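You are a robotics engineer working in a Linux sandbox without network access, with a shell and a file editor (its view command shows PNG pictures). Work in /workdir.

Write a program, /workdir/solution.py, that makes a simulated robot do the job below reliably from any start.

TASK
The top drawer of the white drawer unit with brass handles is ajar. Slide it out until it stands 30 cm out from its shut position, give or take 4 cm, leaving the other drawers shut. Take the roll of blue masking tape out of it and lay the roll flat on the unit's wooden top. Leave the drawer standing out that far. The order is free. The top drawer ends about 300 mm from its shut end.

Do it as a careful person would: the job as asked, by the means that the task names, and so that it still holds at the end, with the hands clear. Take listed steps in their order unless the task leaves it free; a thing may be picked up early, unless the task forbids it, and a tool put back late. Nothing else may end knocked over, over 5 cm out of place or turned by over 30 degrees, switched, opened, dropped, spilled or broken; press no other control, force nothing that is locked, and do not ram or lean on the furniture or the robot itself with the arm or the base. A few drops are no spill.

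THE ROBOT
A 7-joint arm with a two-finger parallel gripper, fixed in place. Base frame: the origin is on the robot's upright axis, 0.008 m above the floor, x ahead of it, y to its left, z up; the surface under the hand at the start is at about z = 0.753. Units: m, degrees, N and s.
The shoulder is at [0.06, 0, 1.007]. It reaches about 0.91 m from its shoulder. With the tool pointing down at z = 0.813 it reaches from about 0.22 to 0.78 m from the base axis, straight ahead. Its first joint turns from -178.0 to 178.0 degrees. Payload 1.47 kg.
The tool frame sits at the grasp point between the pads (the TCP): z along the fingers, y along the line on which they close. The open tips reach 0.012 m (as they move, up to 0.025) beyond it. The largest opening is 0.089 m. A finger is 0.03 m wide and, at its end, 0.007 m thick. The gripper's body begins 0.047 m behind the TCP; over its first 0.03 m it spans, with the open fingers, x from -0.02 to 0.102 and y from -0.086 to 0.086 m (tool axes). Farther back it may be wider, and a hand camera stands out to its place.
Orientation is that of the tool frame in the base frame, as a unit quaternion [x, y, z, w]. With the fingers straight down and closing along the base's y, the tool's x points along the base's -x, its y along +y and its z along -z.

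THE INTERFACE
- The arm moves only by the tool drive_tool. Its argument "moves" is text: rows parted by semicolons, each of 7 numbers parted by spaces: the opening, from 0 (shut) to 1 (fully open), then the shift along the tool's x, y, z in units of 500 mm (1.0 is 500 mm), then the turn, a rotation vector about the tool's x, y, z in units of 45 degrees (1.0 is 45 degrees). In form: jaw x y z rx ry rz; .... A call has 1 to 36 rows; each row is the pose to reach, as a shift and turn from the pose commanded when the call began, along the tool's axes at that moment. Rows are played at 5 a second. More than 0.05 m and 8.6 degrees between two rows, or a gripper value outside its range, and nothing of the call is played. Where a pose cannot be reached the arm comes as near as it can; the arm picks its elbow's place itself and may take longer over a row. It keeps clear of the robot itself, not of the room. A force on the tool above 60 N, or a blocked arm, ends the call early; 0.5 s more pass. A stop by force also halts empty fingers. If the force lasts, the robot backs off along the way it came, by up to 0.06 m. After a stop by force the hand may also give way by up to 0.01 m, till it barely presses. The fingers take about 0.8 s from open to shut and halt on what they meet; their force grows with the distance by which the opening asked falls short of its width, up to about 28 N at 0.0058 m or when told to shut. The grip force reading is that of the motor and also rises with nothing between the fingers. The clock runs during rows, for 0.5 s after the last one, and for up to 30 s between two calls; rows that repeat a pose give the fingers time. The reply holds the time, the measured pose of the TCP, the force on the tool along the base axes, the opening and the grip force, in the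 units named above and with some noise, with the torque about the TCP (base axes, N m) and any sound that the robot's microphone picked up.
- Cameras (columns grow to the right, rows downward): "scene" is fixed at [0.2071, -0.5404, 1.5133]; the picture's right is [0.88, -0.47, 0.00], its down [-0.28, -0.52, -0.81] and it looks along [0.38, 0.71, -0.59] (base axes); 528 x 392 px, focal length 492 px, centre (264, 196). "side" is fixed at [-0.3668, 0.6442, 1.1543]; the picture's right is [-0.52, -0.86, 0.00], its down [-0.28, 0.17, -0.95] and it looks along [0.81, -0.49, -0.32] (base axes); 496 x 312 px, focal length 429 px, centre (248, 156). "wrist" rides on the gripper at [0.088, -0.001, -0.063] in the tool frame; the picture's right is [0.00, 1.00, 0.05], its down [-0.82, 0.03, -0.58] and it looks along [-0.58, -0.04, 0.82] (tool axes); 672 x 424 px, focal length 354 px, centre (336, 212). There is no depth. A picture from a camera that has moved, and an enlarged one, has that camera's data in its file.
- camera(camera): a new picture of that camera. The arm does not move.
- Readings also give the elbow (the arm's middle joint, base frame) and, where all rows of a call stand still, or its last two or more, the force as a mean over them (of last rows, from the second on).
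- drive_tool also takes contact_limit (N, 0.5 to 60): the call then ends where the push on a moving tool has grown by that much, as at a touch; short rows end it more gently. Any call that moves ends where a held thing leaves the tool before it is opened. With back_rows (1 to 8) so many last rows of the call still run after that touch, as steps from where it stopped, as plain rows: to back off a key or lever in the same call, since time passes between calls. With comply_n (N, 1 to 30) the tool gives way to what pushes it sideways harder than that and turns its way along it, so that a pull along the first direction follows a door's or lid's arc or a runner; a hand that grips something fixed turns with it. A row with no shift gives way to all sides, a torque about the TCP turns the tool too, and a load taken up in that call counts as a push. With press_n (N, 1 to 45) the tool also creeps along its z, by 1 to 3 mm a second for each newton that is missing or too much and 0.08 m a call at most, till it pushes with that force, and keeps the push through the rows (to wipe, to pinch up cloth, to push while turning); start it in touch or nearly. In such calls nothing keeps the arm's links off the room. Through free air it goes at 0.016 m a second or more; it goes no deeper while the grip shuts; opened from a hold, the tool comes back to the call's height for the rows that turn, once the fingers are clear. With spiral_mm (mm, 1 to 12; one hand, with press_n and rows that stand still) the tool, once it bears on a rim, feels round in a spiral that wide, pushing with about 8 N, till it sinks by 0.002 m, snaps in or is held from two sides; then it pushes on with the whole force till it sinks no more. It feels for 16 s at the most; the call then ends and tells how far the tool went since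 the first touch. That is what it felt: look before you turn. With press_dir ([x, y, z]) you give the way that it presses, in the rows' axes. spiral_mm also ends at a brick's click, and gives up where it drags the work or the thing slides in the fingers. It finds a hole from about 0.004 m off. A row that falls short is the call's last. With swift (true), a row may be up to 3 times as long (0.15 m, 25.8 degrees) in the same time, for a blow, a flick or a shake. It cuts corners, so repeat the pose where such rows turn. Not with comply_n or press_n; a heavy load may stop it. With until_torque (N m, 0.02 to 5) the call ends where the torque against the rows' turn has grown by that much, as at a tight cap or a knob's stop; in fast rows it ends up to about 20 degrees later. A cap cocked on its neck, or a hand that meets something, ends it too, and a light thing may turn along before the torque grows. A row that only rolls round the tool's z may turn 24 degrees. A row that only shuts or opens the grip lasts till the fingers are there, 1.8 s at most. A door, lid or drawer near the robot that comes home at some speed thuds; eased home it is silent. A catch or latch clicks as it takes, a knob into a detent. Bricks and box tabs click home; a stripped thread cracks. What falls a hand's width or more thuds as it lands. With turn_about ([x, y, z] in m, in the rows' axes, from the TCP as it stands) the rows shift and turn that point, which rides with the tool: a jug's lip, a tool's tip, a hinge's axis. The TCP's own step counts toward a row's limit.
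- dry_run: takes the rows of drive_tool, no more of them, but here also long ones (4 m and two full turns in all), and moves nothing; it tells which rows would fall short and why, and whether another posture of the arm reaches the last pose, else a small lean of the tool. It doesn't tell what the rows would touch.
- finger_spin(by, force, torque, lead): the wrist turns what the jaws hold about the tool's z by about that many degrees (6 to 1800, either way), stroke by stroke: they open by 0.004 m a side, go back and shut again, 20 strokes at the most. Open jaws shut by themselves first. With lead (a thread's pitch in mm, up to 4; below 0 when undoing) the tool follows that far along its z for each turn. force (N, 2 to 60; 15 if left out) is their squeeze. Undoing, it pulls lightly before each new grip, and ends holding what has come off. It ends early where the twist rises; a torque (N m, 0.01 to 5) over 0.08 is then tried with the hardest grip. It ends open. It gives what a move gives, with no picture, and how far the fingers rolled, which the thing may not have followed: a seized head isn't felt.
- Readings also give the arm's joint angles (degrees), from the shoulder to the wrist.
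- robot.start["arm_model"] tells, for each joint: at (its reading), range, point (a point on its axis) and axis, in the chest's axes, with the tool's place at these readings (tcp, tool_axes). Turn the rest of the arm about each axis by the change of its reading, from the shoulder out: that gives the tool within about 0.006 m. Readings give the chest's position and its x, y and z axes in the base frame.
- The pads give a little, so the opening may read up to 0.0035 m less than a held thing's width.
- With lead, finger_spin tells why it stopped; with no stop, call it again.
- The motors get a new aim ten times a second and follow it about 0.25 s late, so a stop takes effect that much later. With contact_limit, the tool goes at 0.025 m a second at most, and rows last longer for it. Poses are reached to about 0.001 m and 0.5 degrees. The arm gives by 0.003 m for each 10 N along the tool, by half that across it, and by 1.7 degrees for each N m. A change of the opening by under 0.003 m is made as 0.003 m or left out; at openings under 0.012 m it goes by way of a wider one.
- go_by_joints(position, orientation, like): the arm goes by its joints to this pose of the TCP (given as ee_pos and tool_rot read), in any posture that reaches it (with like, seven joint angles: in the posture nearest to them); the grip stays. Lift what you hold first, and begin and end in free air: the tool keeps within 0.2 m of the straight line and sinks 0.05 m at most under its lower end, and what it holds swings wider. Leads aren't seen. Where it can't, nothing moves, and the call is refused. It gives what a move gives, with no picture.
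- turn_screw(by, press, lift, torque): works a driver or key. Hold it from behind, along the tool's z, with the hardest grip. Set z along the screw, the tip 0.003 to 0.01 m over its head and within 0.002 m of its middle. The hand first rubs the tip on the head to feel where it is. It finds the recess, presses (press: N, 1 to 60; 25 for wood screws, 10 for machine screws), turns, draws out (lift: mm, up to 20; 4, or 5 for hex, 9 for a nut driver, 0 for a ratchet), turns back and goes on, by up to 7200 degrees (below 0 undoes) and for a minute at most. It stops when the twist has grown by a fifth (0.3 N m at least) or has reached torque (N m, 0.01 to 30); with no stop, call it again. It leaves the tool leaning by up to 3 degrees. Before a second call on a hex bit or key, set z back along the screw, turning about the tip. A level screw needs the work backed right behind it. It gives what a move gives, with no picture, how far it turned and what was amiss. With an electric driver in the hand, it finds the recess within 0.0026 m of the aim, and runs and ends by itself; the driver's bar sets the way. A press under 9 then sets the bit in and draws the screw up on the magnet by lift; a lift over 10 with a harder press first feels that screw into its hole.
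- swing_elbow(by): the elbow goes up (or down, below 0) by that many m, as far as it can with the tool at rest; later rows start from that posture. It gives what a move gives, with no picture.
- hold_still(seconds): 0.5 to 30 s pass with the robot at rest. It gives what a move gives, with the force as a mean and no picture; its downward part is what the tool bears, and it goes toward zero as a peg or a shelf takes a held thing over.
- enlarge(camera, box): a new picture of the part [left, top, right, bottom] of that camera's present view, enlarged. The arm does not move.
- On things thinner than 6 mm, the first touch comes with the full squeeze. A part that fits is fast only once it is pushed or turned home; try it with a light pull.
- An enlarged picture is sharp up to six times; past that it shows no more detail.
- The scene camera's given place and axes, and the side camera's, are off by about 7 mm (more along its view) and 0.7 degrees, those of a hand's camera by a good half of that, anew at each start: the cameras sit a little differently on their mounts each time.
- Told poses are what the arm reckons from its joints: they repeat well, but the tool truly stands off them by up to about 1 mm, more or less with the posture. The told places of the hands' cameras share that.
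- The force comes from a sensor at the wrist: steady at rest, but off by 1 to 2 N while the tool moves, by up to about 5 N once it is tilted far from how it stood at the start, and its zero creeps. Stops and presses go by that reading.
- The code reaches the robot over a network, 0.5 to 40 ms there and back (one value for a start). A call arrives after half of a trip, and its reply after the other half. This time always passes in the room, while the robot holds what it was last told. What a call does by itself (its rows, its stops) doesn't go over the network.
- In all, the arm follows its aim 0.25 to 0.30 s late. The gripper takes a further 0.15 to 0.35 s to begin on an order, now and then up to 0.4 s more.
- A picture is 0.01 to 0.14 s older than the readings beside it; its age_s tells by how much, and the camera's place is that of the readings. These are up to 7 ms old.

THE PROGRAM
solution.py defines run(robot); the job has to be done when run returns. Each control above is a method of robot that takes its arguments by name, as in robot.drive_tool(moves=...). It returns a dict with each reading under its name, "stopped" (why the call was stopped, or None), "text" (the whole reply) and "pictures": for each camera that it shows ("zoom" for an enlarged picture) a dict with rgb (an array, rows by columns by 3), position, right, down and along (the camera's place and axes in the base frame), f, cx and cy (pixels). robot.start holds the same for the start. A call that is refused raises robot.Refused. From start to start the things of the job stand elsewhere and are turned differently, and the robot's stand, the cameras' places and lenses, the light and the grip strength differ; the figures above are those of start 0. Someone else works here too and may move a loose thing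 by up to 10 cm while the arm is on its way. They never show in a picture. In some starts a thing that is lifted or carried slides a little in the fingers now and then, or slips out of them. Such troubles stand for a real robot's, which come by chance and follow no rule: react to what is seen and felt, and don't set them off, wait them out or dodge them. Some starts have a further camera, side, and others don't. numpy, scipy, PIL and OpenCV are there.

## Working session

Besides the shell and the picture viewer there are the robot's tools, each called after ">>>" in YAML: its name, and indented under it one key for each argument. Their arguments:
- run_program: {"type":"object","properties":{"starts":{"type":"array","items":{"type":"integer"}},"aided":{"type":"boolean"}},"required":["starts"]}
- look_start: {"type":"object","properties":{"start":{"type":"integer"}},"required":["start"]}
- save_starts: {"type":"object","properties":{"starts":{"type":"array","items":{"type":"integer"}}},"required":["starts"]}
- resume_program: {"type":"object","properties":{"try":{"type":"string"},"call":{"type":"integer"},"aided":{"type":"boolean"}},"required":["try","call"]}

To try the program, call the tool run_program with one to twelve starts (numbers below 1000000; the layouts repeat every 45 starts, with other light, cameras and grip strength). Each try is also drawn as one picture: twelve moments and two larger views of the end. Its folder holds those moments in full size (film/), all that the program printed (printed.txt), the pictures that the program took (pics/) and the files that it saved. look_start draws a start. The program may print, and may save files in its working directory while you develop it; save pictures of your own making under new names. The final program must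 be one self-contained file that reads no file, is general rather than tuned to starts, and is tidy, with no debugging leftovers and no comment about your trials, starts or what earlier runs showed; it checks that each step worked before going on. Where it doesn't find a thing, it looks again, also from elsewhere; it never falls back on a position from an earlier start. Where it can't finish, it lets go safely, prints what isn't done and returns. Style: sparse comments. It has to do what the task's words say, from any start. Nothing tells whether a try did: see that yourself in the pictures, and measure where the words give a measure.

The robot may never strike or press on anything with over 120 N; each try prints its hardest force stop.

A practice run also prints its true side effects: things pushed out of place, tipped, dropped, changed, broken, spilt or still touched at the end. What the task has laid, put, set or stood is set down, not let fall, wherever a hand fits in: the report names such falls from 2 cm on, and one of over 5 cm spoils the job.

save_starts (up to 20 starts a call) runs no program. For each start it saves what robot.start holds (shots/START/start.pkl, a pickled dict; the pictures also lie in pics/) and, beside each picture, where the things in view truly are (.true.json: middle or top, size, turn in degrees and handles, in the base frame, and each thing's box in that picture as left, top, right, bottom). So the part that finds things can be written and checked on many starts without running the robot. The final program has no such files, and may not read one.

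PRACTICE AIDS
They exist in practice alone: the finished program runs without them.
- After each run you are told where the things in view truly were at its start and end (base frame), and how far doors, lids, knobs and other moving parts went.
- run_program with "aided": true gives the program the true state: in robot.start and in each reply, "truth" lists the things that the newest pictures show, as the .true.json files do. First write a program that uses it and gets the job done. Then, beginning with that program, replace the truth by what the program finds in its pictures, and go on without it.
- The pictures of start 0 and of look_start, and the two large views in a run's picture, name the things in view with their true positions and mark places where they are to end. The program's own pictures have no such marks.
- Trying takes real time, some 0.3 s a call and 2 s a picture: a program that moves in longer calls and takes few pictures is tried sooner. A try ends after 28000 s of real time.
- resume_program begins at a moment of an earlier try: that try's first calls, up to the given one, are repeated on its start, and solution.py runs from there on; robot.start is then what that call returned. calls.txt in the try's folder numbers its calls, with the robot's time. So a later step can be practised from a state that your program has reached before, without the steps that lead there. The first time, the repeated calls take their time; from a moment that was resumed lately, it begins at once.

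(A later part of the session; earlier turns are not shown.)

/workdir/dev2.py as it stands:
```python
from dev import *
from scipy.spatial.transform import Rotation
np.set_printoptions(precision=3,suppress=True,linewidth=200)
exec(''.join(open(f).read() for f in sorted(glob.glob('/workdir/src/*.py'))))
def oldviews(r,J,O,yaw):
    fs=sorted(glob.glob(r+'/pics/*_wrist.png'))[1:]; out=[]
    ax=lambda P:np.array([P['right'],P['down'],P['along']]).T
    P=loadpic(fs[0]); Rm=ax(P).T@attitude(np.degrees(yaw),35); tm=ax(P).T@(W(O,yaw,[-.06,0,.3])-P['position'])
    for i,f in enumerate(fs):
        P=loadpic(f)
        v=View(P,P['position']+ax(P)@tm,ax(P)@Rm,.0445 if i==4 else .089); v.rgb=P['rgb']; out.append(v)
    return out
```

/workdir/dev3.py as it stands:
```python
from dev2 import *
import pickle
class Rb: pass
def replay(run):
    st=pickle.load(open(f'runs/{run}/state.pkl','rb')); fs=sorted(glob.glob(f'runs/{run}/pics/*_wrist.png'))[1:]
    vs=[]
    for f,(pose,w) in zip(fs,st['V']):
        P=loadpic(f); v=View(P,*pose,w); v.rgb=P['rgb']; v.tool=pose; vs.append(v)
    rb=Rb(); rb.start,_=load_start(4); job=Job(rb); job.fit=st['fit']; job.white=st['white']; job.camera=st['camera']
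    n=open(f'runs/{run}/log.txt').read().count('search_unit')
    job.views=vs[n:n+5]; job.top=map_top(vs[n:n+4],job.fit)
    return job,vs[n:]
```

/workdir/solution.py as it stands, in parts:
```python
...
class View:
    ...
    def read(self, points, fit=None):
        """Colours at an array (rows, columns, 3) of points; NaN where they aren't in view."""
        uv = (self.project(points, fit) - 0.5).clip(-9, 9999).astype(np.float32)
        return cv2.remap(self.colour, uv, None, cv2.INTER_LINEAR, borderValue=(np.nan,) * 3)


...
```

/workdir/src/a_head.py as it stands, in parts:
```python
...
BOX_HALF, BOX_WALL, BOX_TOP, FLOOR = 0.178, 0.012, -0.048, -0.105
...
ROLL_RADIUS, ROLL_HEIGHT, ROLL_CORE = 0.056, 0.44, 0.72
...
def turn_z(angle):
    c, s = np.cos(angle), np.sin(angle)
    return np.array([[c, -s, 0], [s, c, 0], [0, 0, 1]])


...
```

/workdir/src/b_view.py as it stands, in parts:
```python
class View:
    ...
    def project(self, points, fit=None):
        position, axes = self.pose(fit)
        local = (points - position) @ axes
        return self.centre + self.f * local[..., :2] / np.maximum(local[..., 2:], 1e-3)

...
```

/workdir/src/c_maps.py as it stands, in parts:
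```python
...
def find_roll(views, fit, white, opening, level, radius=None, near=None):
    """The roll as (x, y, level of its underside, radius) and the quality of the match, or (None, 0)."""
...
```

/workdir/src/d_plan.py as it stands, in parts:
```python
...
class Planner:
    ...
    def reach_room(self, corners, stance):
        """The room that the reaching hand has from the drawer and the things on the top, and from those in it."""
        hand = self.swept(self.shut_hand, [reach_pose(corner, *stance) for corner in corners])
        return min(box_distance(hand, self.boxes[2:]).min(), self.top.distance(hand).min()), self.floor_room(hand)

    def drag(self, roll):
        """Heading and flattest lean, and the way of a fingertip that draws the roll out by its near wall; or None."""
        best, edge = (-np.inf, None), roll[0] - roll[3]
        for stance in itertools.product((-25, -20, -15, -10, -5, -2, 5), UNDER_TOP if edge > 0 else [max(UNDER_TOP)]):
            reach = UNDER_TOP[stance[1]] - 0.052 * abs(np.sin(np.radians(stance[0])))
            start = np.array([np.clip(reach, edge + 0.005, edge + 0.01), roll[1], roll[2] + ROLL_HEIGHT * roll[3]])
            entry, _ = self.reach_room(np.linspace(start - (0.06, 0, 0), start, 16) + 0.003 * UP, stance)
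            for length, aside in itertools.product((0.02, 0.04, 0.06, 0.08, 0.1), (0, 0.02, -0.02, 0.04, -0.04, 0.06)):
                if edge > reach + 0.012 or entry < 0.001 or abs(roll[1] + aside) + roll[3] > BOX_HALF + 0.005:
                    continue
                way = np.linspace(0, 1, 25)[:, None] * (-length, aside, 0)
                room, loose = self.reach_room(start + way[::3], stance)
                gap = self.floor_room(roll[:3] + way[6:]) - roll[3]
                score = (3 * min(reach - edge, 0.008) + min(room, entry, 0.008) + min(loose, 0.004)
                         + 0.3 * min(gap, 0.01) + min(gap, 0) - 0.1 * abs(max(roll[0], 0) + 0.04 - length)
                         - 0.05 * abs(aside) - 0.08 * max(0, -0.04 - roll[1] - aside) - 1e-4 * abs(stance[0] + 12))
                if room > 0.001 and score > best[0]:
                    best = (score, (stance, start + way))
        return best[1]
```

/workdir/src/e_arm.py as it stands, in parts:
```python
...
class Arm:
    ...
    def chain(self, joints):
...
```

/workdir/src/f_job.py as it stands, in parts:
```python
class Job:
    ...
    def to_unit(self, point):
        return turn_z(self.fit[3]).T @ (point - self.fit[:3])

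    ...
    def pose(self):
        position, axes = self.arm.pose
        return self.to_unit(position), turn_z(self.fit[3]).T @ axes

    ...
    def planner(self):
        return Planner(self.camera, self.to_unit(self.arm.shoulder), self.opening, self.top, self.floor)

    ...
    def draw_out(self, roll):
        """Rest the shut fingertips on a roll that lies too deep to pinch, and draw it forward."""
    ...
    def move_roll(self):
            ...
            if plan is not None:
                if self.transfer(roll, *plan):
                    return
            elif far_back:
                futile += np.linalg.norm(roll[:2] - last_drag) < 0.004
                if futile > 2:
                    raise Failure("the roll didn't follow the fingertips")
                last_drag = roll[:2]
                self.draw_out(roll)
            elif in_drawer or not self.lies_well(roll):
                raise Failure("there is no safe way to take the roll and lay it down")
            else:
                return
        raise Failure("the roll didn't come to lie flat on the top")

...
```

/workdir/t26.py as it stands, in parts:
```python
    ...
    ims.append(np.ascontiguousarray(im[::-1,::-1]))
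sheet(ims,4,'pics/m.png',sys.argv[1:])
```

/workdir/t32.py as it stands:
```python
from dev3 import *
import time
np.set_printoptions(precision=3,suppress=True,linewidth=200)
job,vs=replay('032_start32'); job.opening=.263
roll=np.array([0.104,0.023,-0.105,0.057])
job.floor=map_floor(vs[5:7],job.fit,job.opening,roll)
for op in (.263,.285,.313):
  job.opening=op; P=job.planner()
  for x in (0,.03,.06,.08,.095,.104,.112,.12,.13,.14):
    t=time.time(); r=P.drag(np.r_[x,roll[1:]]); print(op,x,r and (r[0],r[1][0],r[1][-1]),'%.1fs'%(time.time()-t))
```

View /workdir/runs/033_start77/film.png

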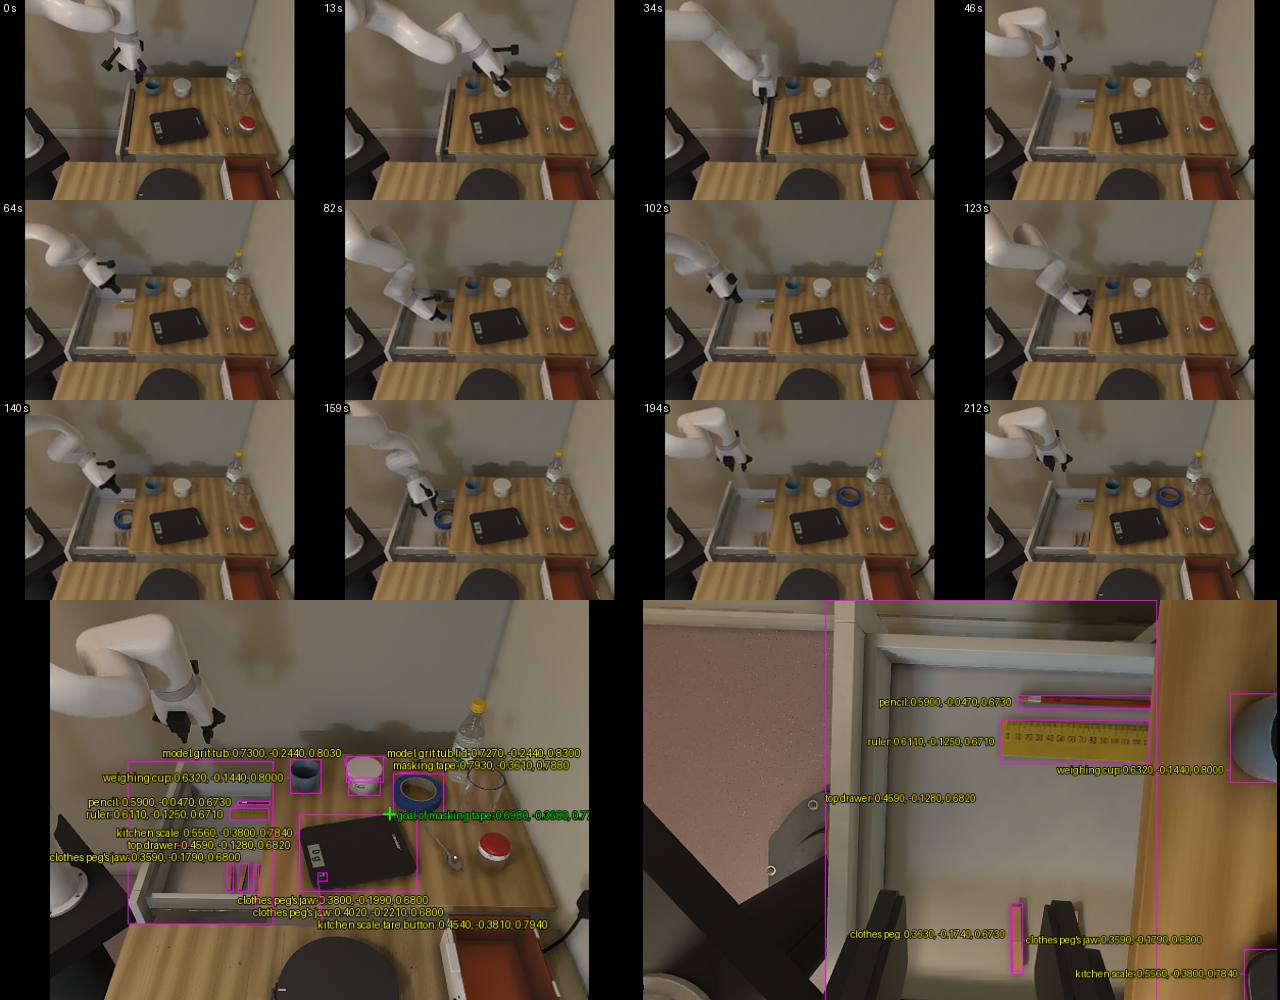

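View /workdir/pics/w.png

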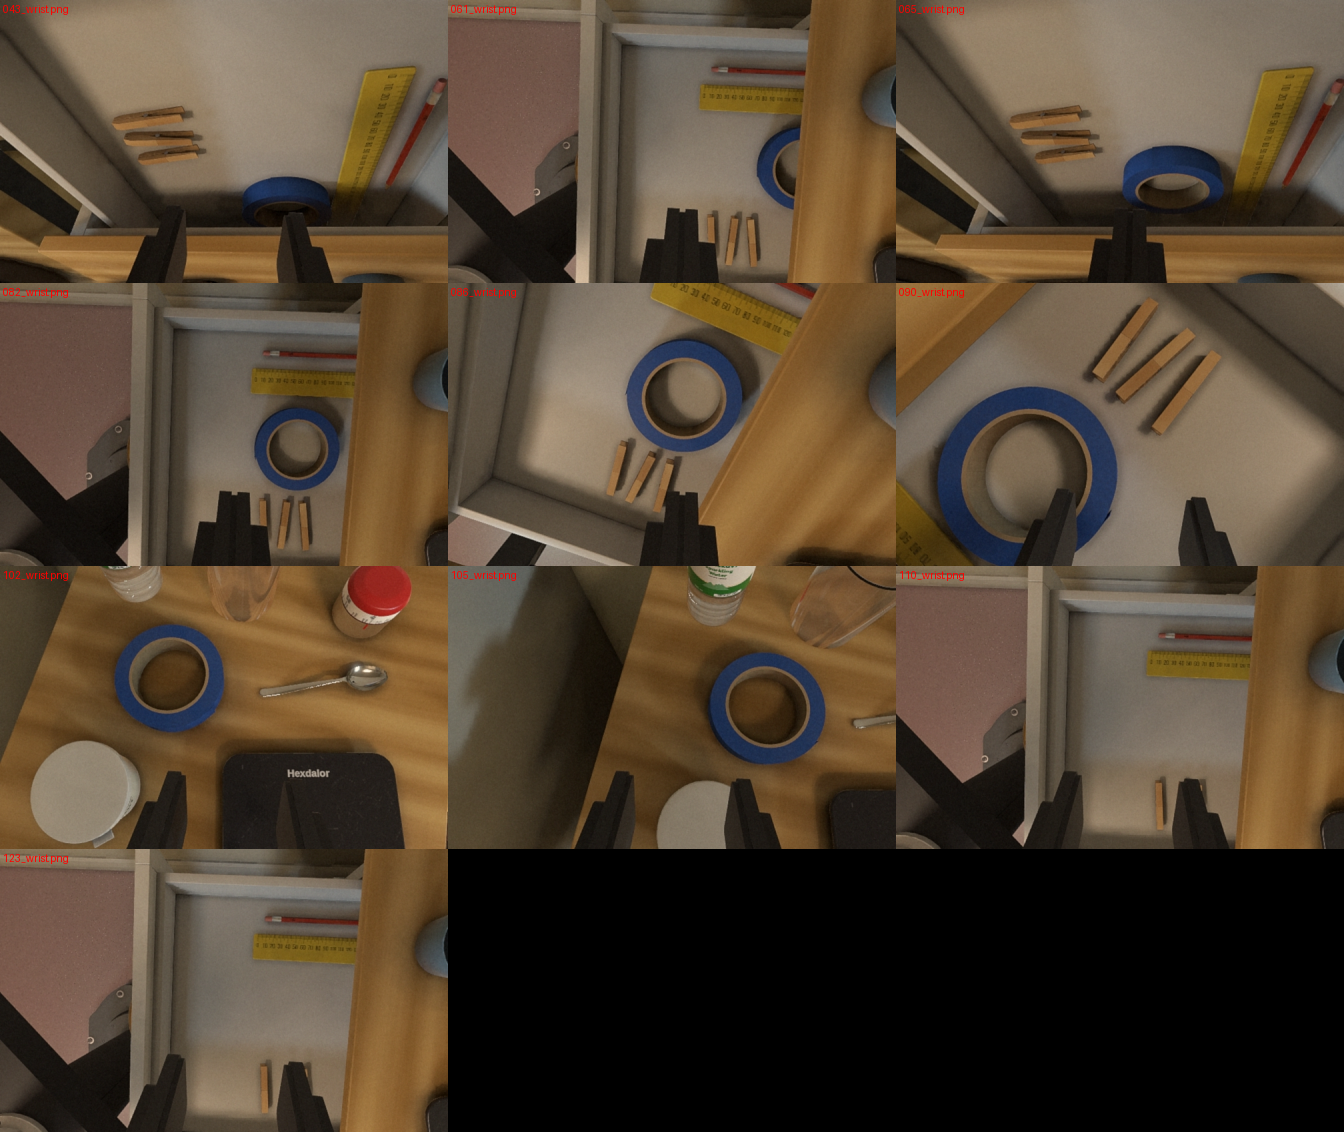

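```bash
cd /workdir && export OMP_NUM_THREADS=1 OPENBLAS_NUM_THREADS=1 && cat > t33.py <<'EOF'
from dev3 import *
np.set_printoptions(precision=3,suppress=True,linewidth=200)
ims=[]
for run,op in (('033_start32',.262),('033_start77',.267),('033_start122',.267)):
    job,vs=replay(run); v=vs[6]
    r,q=find_roll(vs[5:7],job.fit,job.white,op,FLOOR); print(run,r,q,v.pose(job.fit)[0])
    S=3; im=cv2.resize(v.rgb,None,fx=S,fy=S,interpolation=cv2.INTER_CUBIC); im=(255*(im/255)**.6).astype(np.uint8)
    a=np.linspace(0,6.28,60)
    for z,rr in ((r[2],r[3]),(r[2]+ROLL_HEIGHT*r[3],r[3]),(r[2]+ROLL_HEIGHT*r[3],r[3]*ROLL_CORE)):
        for p in v.project(np.c_[r[0]+rr*np.cos(a),r[1]+rr*np.sin(a),0*a+z],job.fit): cv2.circle(im,tuple((p*S).astype(int)),1,(255,0,0),-1)
    # ruler's near end and a peg, for reference
    for p in v.project(np.array([[x,y,FLOOR] for x in np.arange(-.1,.11,.05) for y in np.arange(-.1,.16,.05)]),job.fit): cv2.circle(im,tuple((p*S).astype(int)),3,(0,255,0),-1)
    c=(v.project(np.array([.02,.04,FLOOR]),job.fit)*S).astype(int)
    ims.append(cv2.getRectSubPix(im,(640,640),(float(c[0]),float(c[1]))))
cv2.imwrite('pics/m.png',np.hstack(ims)[...,::-1])
EOF
python t33.py
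```

```text
033_start32 [ 0.106  0.022 -0.104  0.057] 0.8821239811300651 [-0.269  0.024  0.079]
033_start77 [ 0.093  0.028 -0.104  0.056] 0.9088582703631906 [-0.269  0.02   0.083]
033_start122 [ 0.091  0.029 -0.105  0.056] 0.8926242548429689 [-0.268  0.015  0.085]
```

View /workdir/pics/m.png

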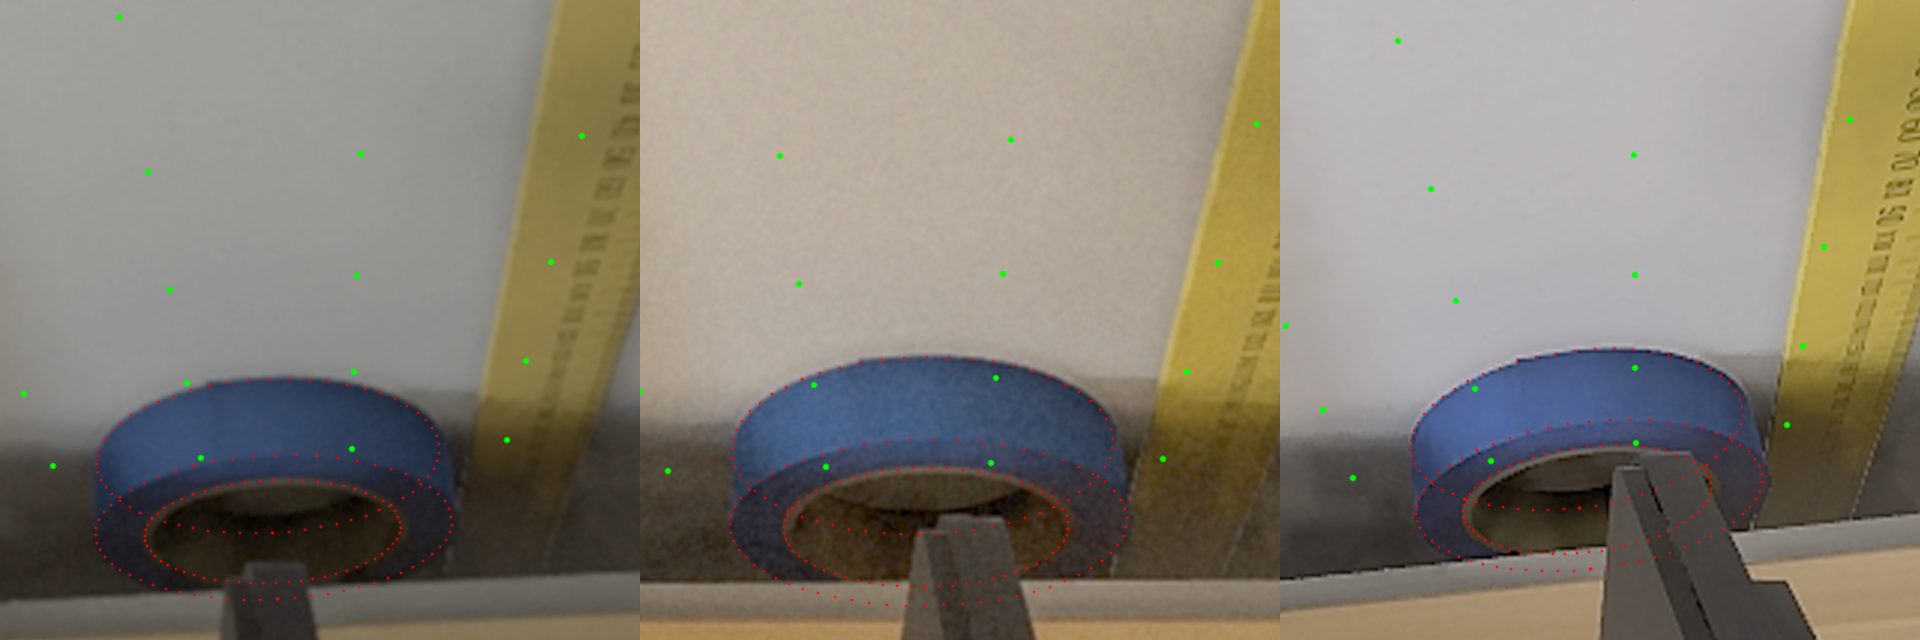

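```bash
cd /workdir && export OMP_NUM_THREADS=1 OPENBLAS_NUM_THREADS=1 && cat > t34.py <<'EOF'
from dev3 import *
np.set_printoptions(precision=3,suppress=True,linewidth=200)
job,vs=replay('033_start32'); job.opening=.262
p,R,piv,sp=job.arm.chain(np.array([-31,43,25,139,-142,81,165.]))
print(job.to_unit(p)); 
for a,b in zip(piv,sp): print(job.to_unit(a), turn_z(job.fit[3]).T@b, ' tool:',R.T@(a-p),R.T@b)
P=job.planner()
for L in (70,72,74,76):
  for x in (.047,.054,.06):
    print(L,x,P.reach_room(np.linspace((x-.06,.022,-.08),(x,.022,-.08),31),(-2,L)))
EOF
python t34.py; grep -n "86.0 s\|84.6 s" runs/033_start32/calls.txt; grep -A25 "opening 0.286" runs/030_start48/log.txt | grep -v "^    " | head; grep "seen opening\|slide_drawer" runs/030_start48/log.txt; cat runs/015_*/printed.txt | cut -c1-200 | tail -8
```

```text
[ 0.031  0.023 -0.061]
[-0.418 -0.196  0.231] [0. 0. 1.]  tool: [ 0.136  0.234 -0.512] [ 0.949  0.011 -0.315]
[-0.418 -0.196  0.231] [-0.245  0.97   0.   ]  tool: [ 0.136  0.234 -0.512] [-0.075 -0.963 -0.259]
[-0.224 -0.147  0.445] [0.661 0.167 0.731]  tool: [ 0.4    0.182 -0.397] [ 0.903 -0.176  0.393]
[-0.196 -0.117  0.413] [-0.522  0.803  0.288]  tool: [ 0.379  0.151 -0.361] [ 0.111 -0.786 -0.608]
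[-0.181  0.011  0.086] [-0.145  0.249 -0.957]  tool: [ 0.073  0.02  -0.247] [-0.954 -0.256  0.156]
[-0.181  0.011  0.086] [-0.106 -0.966 -0.235]  tool: [ 0.073  0.02  -0.247] [-0.259  0.966  0.   ]
[-0.111  0.027 -0.014] [ 0.949 -0.028 -0.315]  tool: [ 0.   -0.   -0.15] [ 0. -0.  1.]
70 0.047 (np.float64(0.01424402962793792), 1.0)
70 0.054 (np.float64(0.01424402962793792), 1.0)
70 0.06 (np.float64(0.01424402962793792), 1.0)
72 0.047 (np.float64(0.0035639403207295747), 1.0)
72 0.054 (np.float64(0.0035639403207295747), 1.0)
72 0.06 (np.float64(0.0035639403207295747), 1.0)
74 0.047 (np.float64(-0.006070191681251336), 1.0)
74 0.054 (np.float64(-0.0067052762742547765), 1.0)
74 0.06 (np.float64(-0.0067052762742547765), 1.0)
76 0.047 (np.float64(-0.006508574700098413), 1.0)
76 0.054 (np.float64(-0.0067052762742547765), 1.0)
76 0.06 (np.float64(-0.0067052762742547765), 1.0)
46:46 84.6 s drive_tool
47:47 86.0 s drive_tool
slide_drawer None opening 0.300 
 seen opening 0.30003901190819293
slide_drawer None opening 0.313 
 seen opening 0.31296238974354973
 seen opening 0.31296238974354973
 seen opening 0.31296238974354973
 seen opening 0.31296238974354973
 seen opening 0.31296238974354973
 seen opening 0.31296238974354973
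 seen opening 0.31296238974354973
slide_drawer None opening 0.301 
 seen opening 0.3005758446081095
  File "solution.py", line 72, in run
    if l in (75,60): A.zoom(); A.pic()
                     ~~~~~~^^
  File "solution.py", line 29, in zoom
    P=s.r.start['pictures'][c]; d=s.p+[0,0,.06]-P['position']; z=d@P['along']
      ~~~~~~~~~~~~~~~~~~~~~^^^
KeyError: 'scene'
```

```bash
cd /workdir && python - <<'EOF'
import pickle,numpy as np
st=pickle.load(open('runs/033_start32/state.pkl','rb')); fit=st['fit'][:4].tolist()
open('solution.py','w').write(f'''
import numpy as np
from scipy.spatial.transform import Rotation as Rot
FIT=np.array({fit})
def run(robot):
    np.set_printoptions(precision=4,suppress=True,linewidth=200)
    Z=Rot.from_euler('z',FIT[3]).as_matrix(); W=lambda p:FIT[:3]+Z@np.array(p); C=np.array([-.015,0,.025])
    last=[robot.start]
    def pose(): return np.array(last[0]['ee_pos']),Rot.from_quat(last[0]['tool_rot']).as_matrix()
    def go(x,z,L):
        R1=Z@Rot.from_euler("ZY",[-2,-L],degrees=True).as_matrix()@np.diag([1.,-1,-1]); p1=W((x,.022,z))-R1@C
        p,R=pose(); d=R.T@(p1-p); rv=Rot.from_matrix(R.T@R1).as_rotvec(degrees=True); n=8
        last[0]=r=robot.drive_tool(moves='; '.join(' '.join('%.5f'%v for v in [0,*(d*k/n/.5),*(rv*k/n/45)]) for k in range(1,n+1)),contact_limit=4)
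        p,R=pose(); t=[t for t in r.get('truth',[]) if t['name']=='top drawer']
        print(x,z,L,Z.T@(p+R@C-FIT[:3]),np.degrees(np.arcsin(R[2,0])).round(2),r['force'],(r['stopped'] or '')[:60],t and t[0]['centre'])
    P=robot.camera(camera='scene')['pictures']['scene']
    def zoom():
        d=W((-.22,.03,0))-P['position']; z=d@P['along']; x=P['cx']+P['f']*d@P['right']/z; y=P['cy']+P['f']*d@P['down']/z; r=P['f']*.12/z
        robot.enlarge(camera='scene',box=[int(x-r),int(y-r),int(x+r),int(y+r)])
    zoom()
    for L in (72,74,76,78,79):
        go(.054,-.077,L); go(.04,-.077,L); robot.camera(camera='scene'); go(.054,-.077,L)
        if L in (76,79): zoom()
''')
EOF
```

```text
(no output)
```

>>> resume_program:
  try: "033_start32"
  call: 46
  aided: true

```text
start 32: the program ran to its end; ended at 111 s after 24 calls; force stops 0; side effects: drawers drawer4 is still touched; picture: runs/034_start32/film.png
truly, at the start (base frame, m): top drawer middle [0.604, -0.274, 0.682], slid to 0.06 (shut 0.0, open 0.475); top of the drawer unit top [0.698, -0.368, 0.775], turned -135.0 degrees; weighing cup middle [0.632, -0.144, 0.8], turned -171.0 degrees; model grit tub lid middle [0.727, -0.244, 0.83], turned -94.0 degrees; model grit tub middle [0.73, -0.244, 0.803], turned -94.0 degrees
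truly, at the end (base frame, m): top drawer middle [0.458, -0.128, 0.682], slid to 0.2664 (shut 0.0, open 0.475); top of the drawer unit top [0.698, -0.368, 0.775], turned -135.0 degrees; weighing cup middle [0.632, -0.144, 0.8], turned -171.0 degrees; clothes peg's jaw middle [0.401, -0.221, 0.68], turned to -0.0 degrees (shut 0.0, open 14.0); clothes peg's jaw middle [0.379, -0.198, 0.68], turned to -0.0 degrees (shut 0.0, open 14.0); clothes peg's jaw middle [0.358, -0.178, 0.68], turned to -0.0 degrees (shut 0.0, open 14.0); model grit tub middle [0.73, -0.244, 0.803], turned -94.0 degrees; kitchen scale middle [0.556, -0.38, 0.784], turned -122.0 degrees; model grit tub lid middle [0.727, -0.244, 0.83], turned -94.0 degrees; kitchen scale tare button middle [0.454, -0.381, 0.794], slid to -0.0 (shut 0.0, open 0.002); teaspoon middle [0.7, -0.499, 0.782], turned -115.0 degrees; turntable switch middle [0.232, -0.489, 0.776], turned to -7.0 degrees (shut -7.0, open 7.0)
truly, parts that move: top drawer slides from 0 (shut) to 475 (open) mm: 60 at the start, 59.4 to 266.4 on the way, 266.4 at the end; kitchen scale tare button slides from 0 (shut) to 2 (open) mm: -0 at the start, -0 to -0 on the way, -0 at the end; dial turns from 0 (shut) to 355 (open) degrees: 0 at the start, 0 to 0 on the way, 0 at the end; curing box lid turns from 0 (shut) to 105 (open) degrees: -0 at the start, -0 to -0 on the way, -0 at the end; turntable platter turns from 0 (shut) to 360 (open) degrees: 0 at the start, 0 to 0 on the way, 0 at the end; third drawer slides from 0 (shut) to 475 (open) mm: 0 at the start, 0 to 0 on the way, 0 at the end; turntable switch turns from -7 (shut) to 7 (open) degrees: -7 at the start, -7 to -7 on the way, -7 at the end; clothes peg's jaw turns from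 0 (shut) to 14 (open) degrees: -0 at the start, -0 to -0 on the way, -0 at the end
0.054 -0.077 72 [ 0.0539  0.0227 -0.0768] 72.45 [0.0, 0.2, 0.0]  [0.459, -0.129, 0.682]
0.04 -0.077 72 [ 0.0402  0.0217 -0.0773] 71.97 [-0.3, 0.0, 0.0]  [0.459, -0.129, 0.682]
0.054 -0.077 72 [ 0.0539  0.0223 -0.0775] 71.91 [-0.1, 0.3, -0.4]  [0.459, -0.129, 0.682]
0.054 -0.077 74 [ 0.0533  0.0218 -0.0772] 73.79 [-0.2, 0.4, -0.2]  [0.459, -0.129, 0.682]
0.04 -0.077 74 [ 0.0406  0.0224 -0.0768] 74.31 [-0.3, 0.3, -0.2]  [0.459, -0.129, 0.682]
0.054 -0.077 74 [ 0.0541  0.0216 -0.0768] 74.06 [-0.1, 0.1, -0.3]  [0.459, -0.129, 0.682]
0.054 -0.077 76 [ 0.0539  0.0215 -0.0758] 75.62 [-0.2, 0.0, -0.1]  [0.459, -0.129, 0.682]
0.04 -0.077 76 [ 0.0533  0.021  -0.0731] 76.08 [-9.1, -7.1, -10.0] stopped in row 5: the arm was blocked (hand on something out [0.458, -0.128, 0.682]
0.054 -0.077 76 [ 0.0534  0.0214 -0.0731] 76.1 [-11.0, -8.5, -6.3] stopped in row 1: the force on the tool changed by as much a [0.458, -0.128, 0.682]
0.054 -0.077 78 [ 0.0534  0.0227 -0.0731] 75.47 [-17.9, -11.8, -23.0] stopped in row 2: the force on the tool changed by as much a [0.458, -0.128, 0.682]
0.04 -0.077 78 [ 0.0533  0.0256 -0.0731] 73.47 [-15.2, -3.1, -45.3] stopped in row 1: the force on the tool changed by as much a [0.458, -0.128, 0.682]
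0.054 -0.077 78 [ 0.0531  0.0273 -0.0732] 71.83 [-14.0, -6.0, -28.9] stopped in row 1: the arm was blocked (hand on something out [0.458, -0.128, 0.682]
0.054 -0.077 79 [ 0.0531  0.0275 -0.0733] 71.58 [4.7, 10.7, -21.5] stopped in row 2: the arm was blocked (hand on something out [0.458, -0.128, 0.682]
0.04 -0.077 79 [ 0.0531  0.0275 -0.0733] 71.51 [-2.6, 2.0, -17.9] stopped in row 1: the arm was blocked (hand on something out [0.458, -0.128, 0.682]
0.054 -0.077 79 [ 0.0531  0.0273 -0.0734] 71.77 [-3.4, 3.9, -18.9] stopped in row 2: the force on the tool changed by as much a [0.458, -0.128, 0.682]
```

```bash
cd /workdir && export OMP_NUM_THREADS=1 OPENBLAS_NUM_THREADS=1 && python - <<'EOF'
def sub(f,a,b):
    s=open(f).read(); assert s.count(a)==1,(f,a,s.count(a)); open(f,'w').write(s.replace(a,b))
sub('src/d_plan.py','np.clip(reach, edge + 0.005, edge + 0.01)','np.clip(reach, edge + 0.005, edge + 0.013)')
sub('src/d_plan.py','3 * min(reach - edge, 0.008)','3 * min(reach - edge, 0.013)')
sub('src/f_job.py','''                self.draw_out(roll)
''','''                self.draw_out(roll + (0.005 * futile, 0, 0, 0))
''')
EOF
python t32.py | cut -c1-100 && cat src/*.py trace.py > solution.py; awk 'length>120' src/*.py; ls runs | sed 's/.*start//' | sort -n | uniq | tr '\n' ' '
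```

```text
0.263 0 ((-25, 79), array([-0.044,  0.023, -0.08 ]), array([-0.084,  0.023, -0.08 ])) 1.1s
0.263 0.03 ((-10, 79), array([-0.014,  0.023, -0.08 ]), array([-0.074,  0.023, -0.08 ])) 1.1s
0.263 0.06 ((-10, 79), array([ 0.016,  0.023, -0.08 ]), array([-0.084,  0.023, -0.08 ])) 5.2s
0.263 0.08 ((-10, 70), array([ 0.036,  0.023, -0.08 ]), array([-0.064,  0.023, -0.08 ])) 3.5s
0.263 0.095 ((-2, 72), array([ 0.051,  0.023, -0.08 ]), array([-0.049,  0.023, -0.08 ])) 2.2s
0.263 0.104 ((-2, 72), array([ 0.052,  0.023, -0.08 ]), array([-0.048,  0.023, -0.08 ])) 1.8s
0.263 0.112 ((-2, 72), array([ 0.06 ,  0.023, -0.08 ]), array([-0.04 ,  0.023, -0.08 ])) 1.2s
0.263 0.12 ((-2, 72), array([ 0.068,  0.023, -0.08 ]), array([-0.032,  0.023, -0.08 ])) 0.4s
0.263 0.13 None 0.3s
0.263 0.14 None 0.3s
0.285 0 ((-10, 79), array([-0.044,  0.023, -0.08 ]), array([-0.084,  0.023, -0.08 ])) 1.0s
0.285 0.03 ((-10, 79), array([-0.014,  0.023, -0.08 ]), array([-0.074,  0.023, -0.08 ])) 1.0s
0.285 0.06 ((-10, 79), array([ 0.016,  0.023, -0.08 ]), array([-0.084,  0.023, -0.08 ])) 5.0s
0.285 0.08 ((-10, 72), array([ 0.036,  0.023, -0.08 ]), array([-0.064,  0.023, -0.08 ])) 4.2s
0.285 0.095 ((-2, 72), array([ 0.051,  0.023, -0.08 ]), array([-0.049,  0.023, -0.08 ])) 3.3s
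0.285 0.104 ((-2, 74), array([ 0.056,  0.023, -0.08 ]), array([-0.044,  0.023, -0.08 ])) 2.9s
0.285 0.112 ((-2, 74), array([ 0.06 ,  0.023, -0.08 ]), array([-0.04 ,  0.023, -0.08 ])) 2.0s
0.285 0.12 ((-2, 74), array([ 0.068,  0.023, -0.08 ]), array([-0.032,  0.023, -0.08 ])) 0.9s
0.285 0.13 None 0.3s
0.285 0.14 None 0.3s
0.313 0 ((-10, 79), array([-0.044,  0.023, -0.08 ]), array([-0.084,  0.023, -0.08 ])) 1.1s
0.313 0.03 ((-10, 79), array([-0.014,  0.023, -0.08 ]), array([-0.074,  0.023, -0.08 ])) 1.1s
0.313 0.06 ((-10, 79), array([ 0.016,  0.023, -0.08 ]), array([-0.084,  0.023, -0.08 ])) 5.2s
0.313 0.08 ((-10, 79), array([ 0.036,  0.023, -0.08 ]), array([-0.064,  0.023, -0.08 ])) 5.1s
0.313 0.095 ((-10, 79), array([ 0.051,  0.023, -0.08 ]), array([-0.049,  0.023, -0.08 ])) 5.0s
0.313 0.104 ((-10, 79), array([ 0.06 ,  0.023, -0.08 ]), array([-0.04 ,  0.023, -0.08 ])) 4.5s
0.313 0.112 ((-10, 79), array([ 0.068,  0.023, -0.08 ]), array([-0.032,  0.023, -0.08 ])) 3.7s
0.313 0.12 ((-2, 79), array([ 0.076,  0.023, -0.08 ]), array([-0.024,  0.023, -0.08 ])) 2.3s
0.313 0.13 ((-2, 79), array([ 0.078,  0.023, -0.08 ]), array([-0.022,  0.023, -0.08 ])) 1.1s
0.313 0.14 ((-2, 79), array([ 0.088,  0.023, -0.08 ]), array([-0.012,  0.023, -0.08 ])) 0.7s
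0 1 2 3 4 5 6 7 8 9 10 11 12 13 14 15 16 17 18 19 20 21 22 23 24 25 26 27 28 29 30 31 32 33 34 35 36 37 38 39 45 47 48 49 50 51 52 53 54 55 56 57 58 59 60 61 62 63 64 65 66 67 71 77 90 93 99 122 
```

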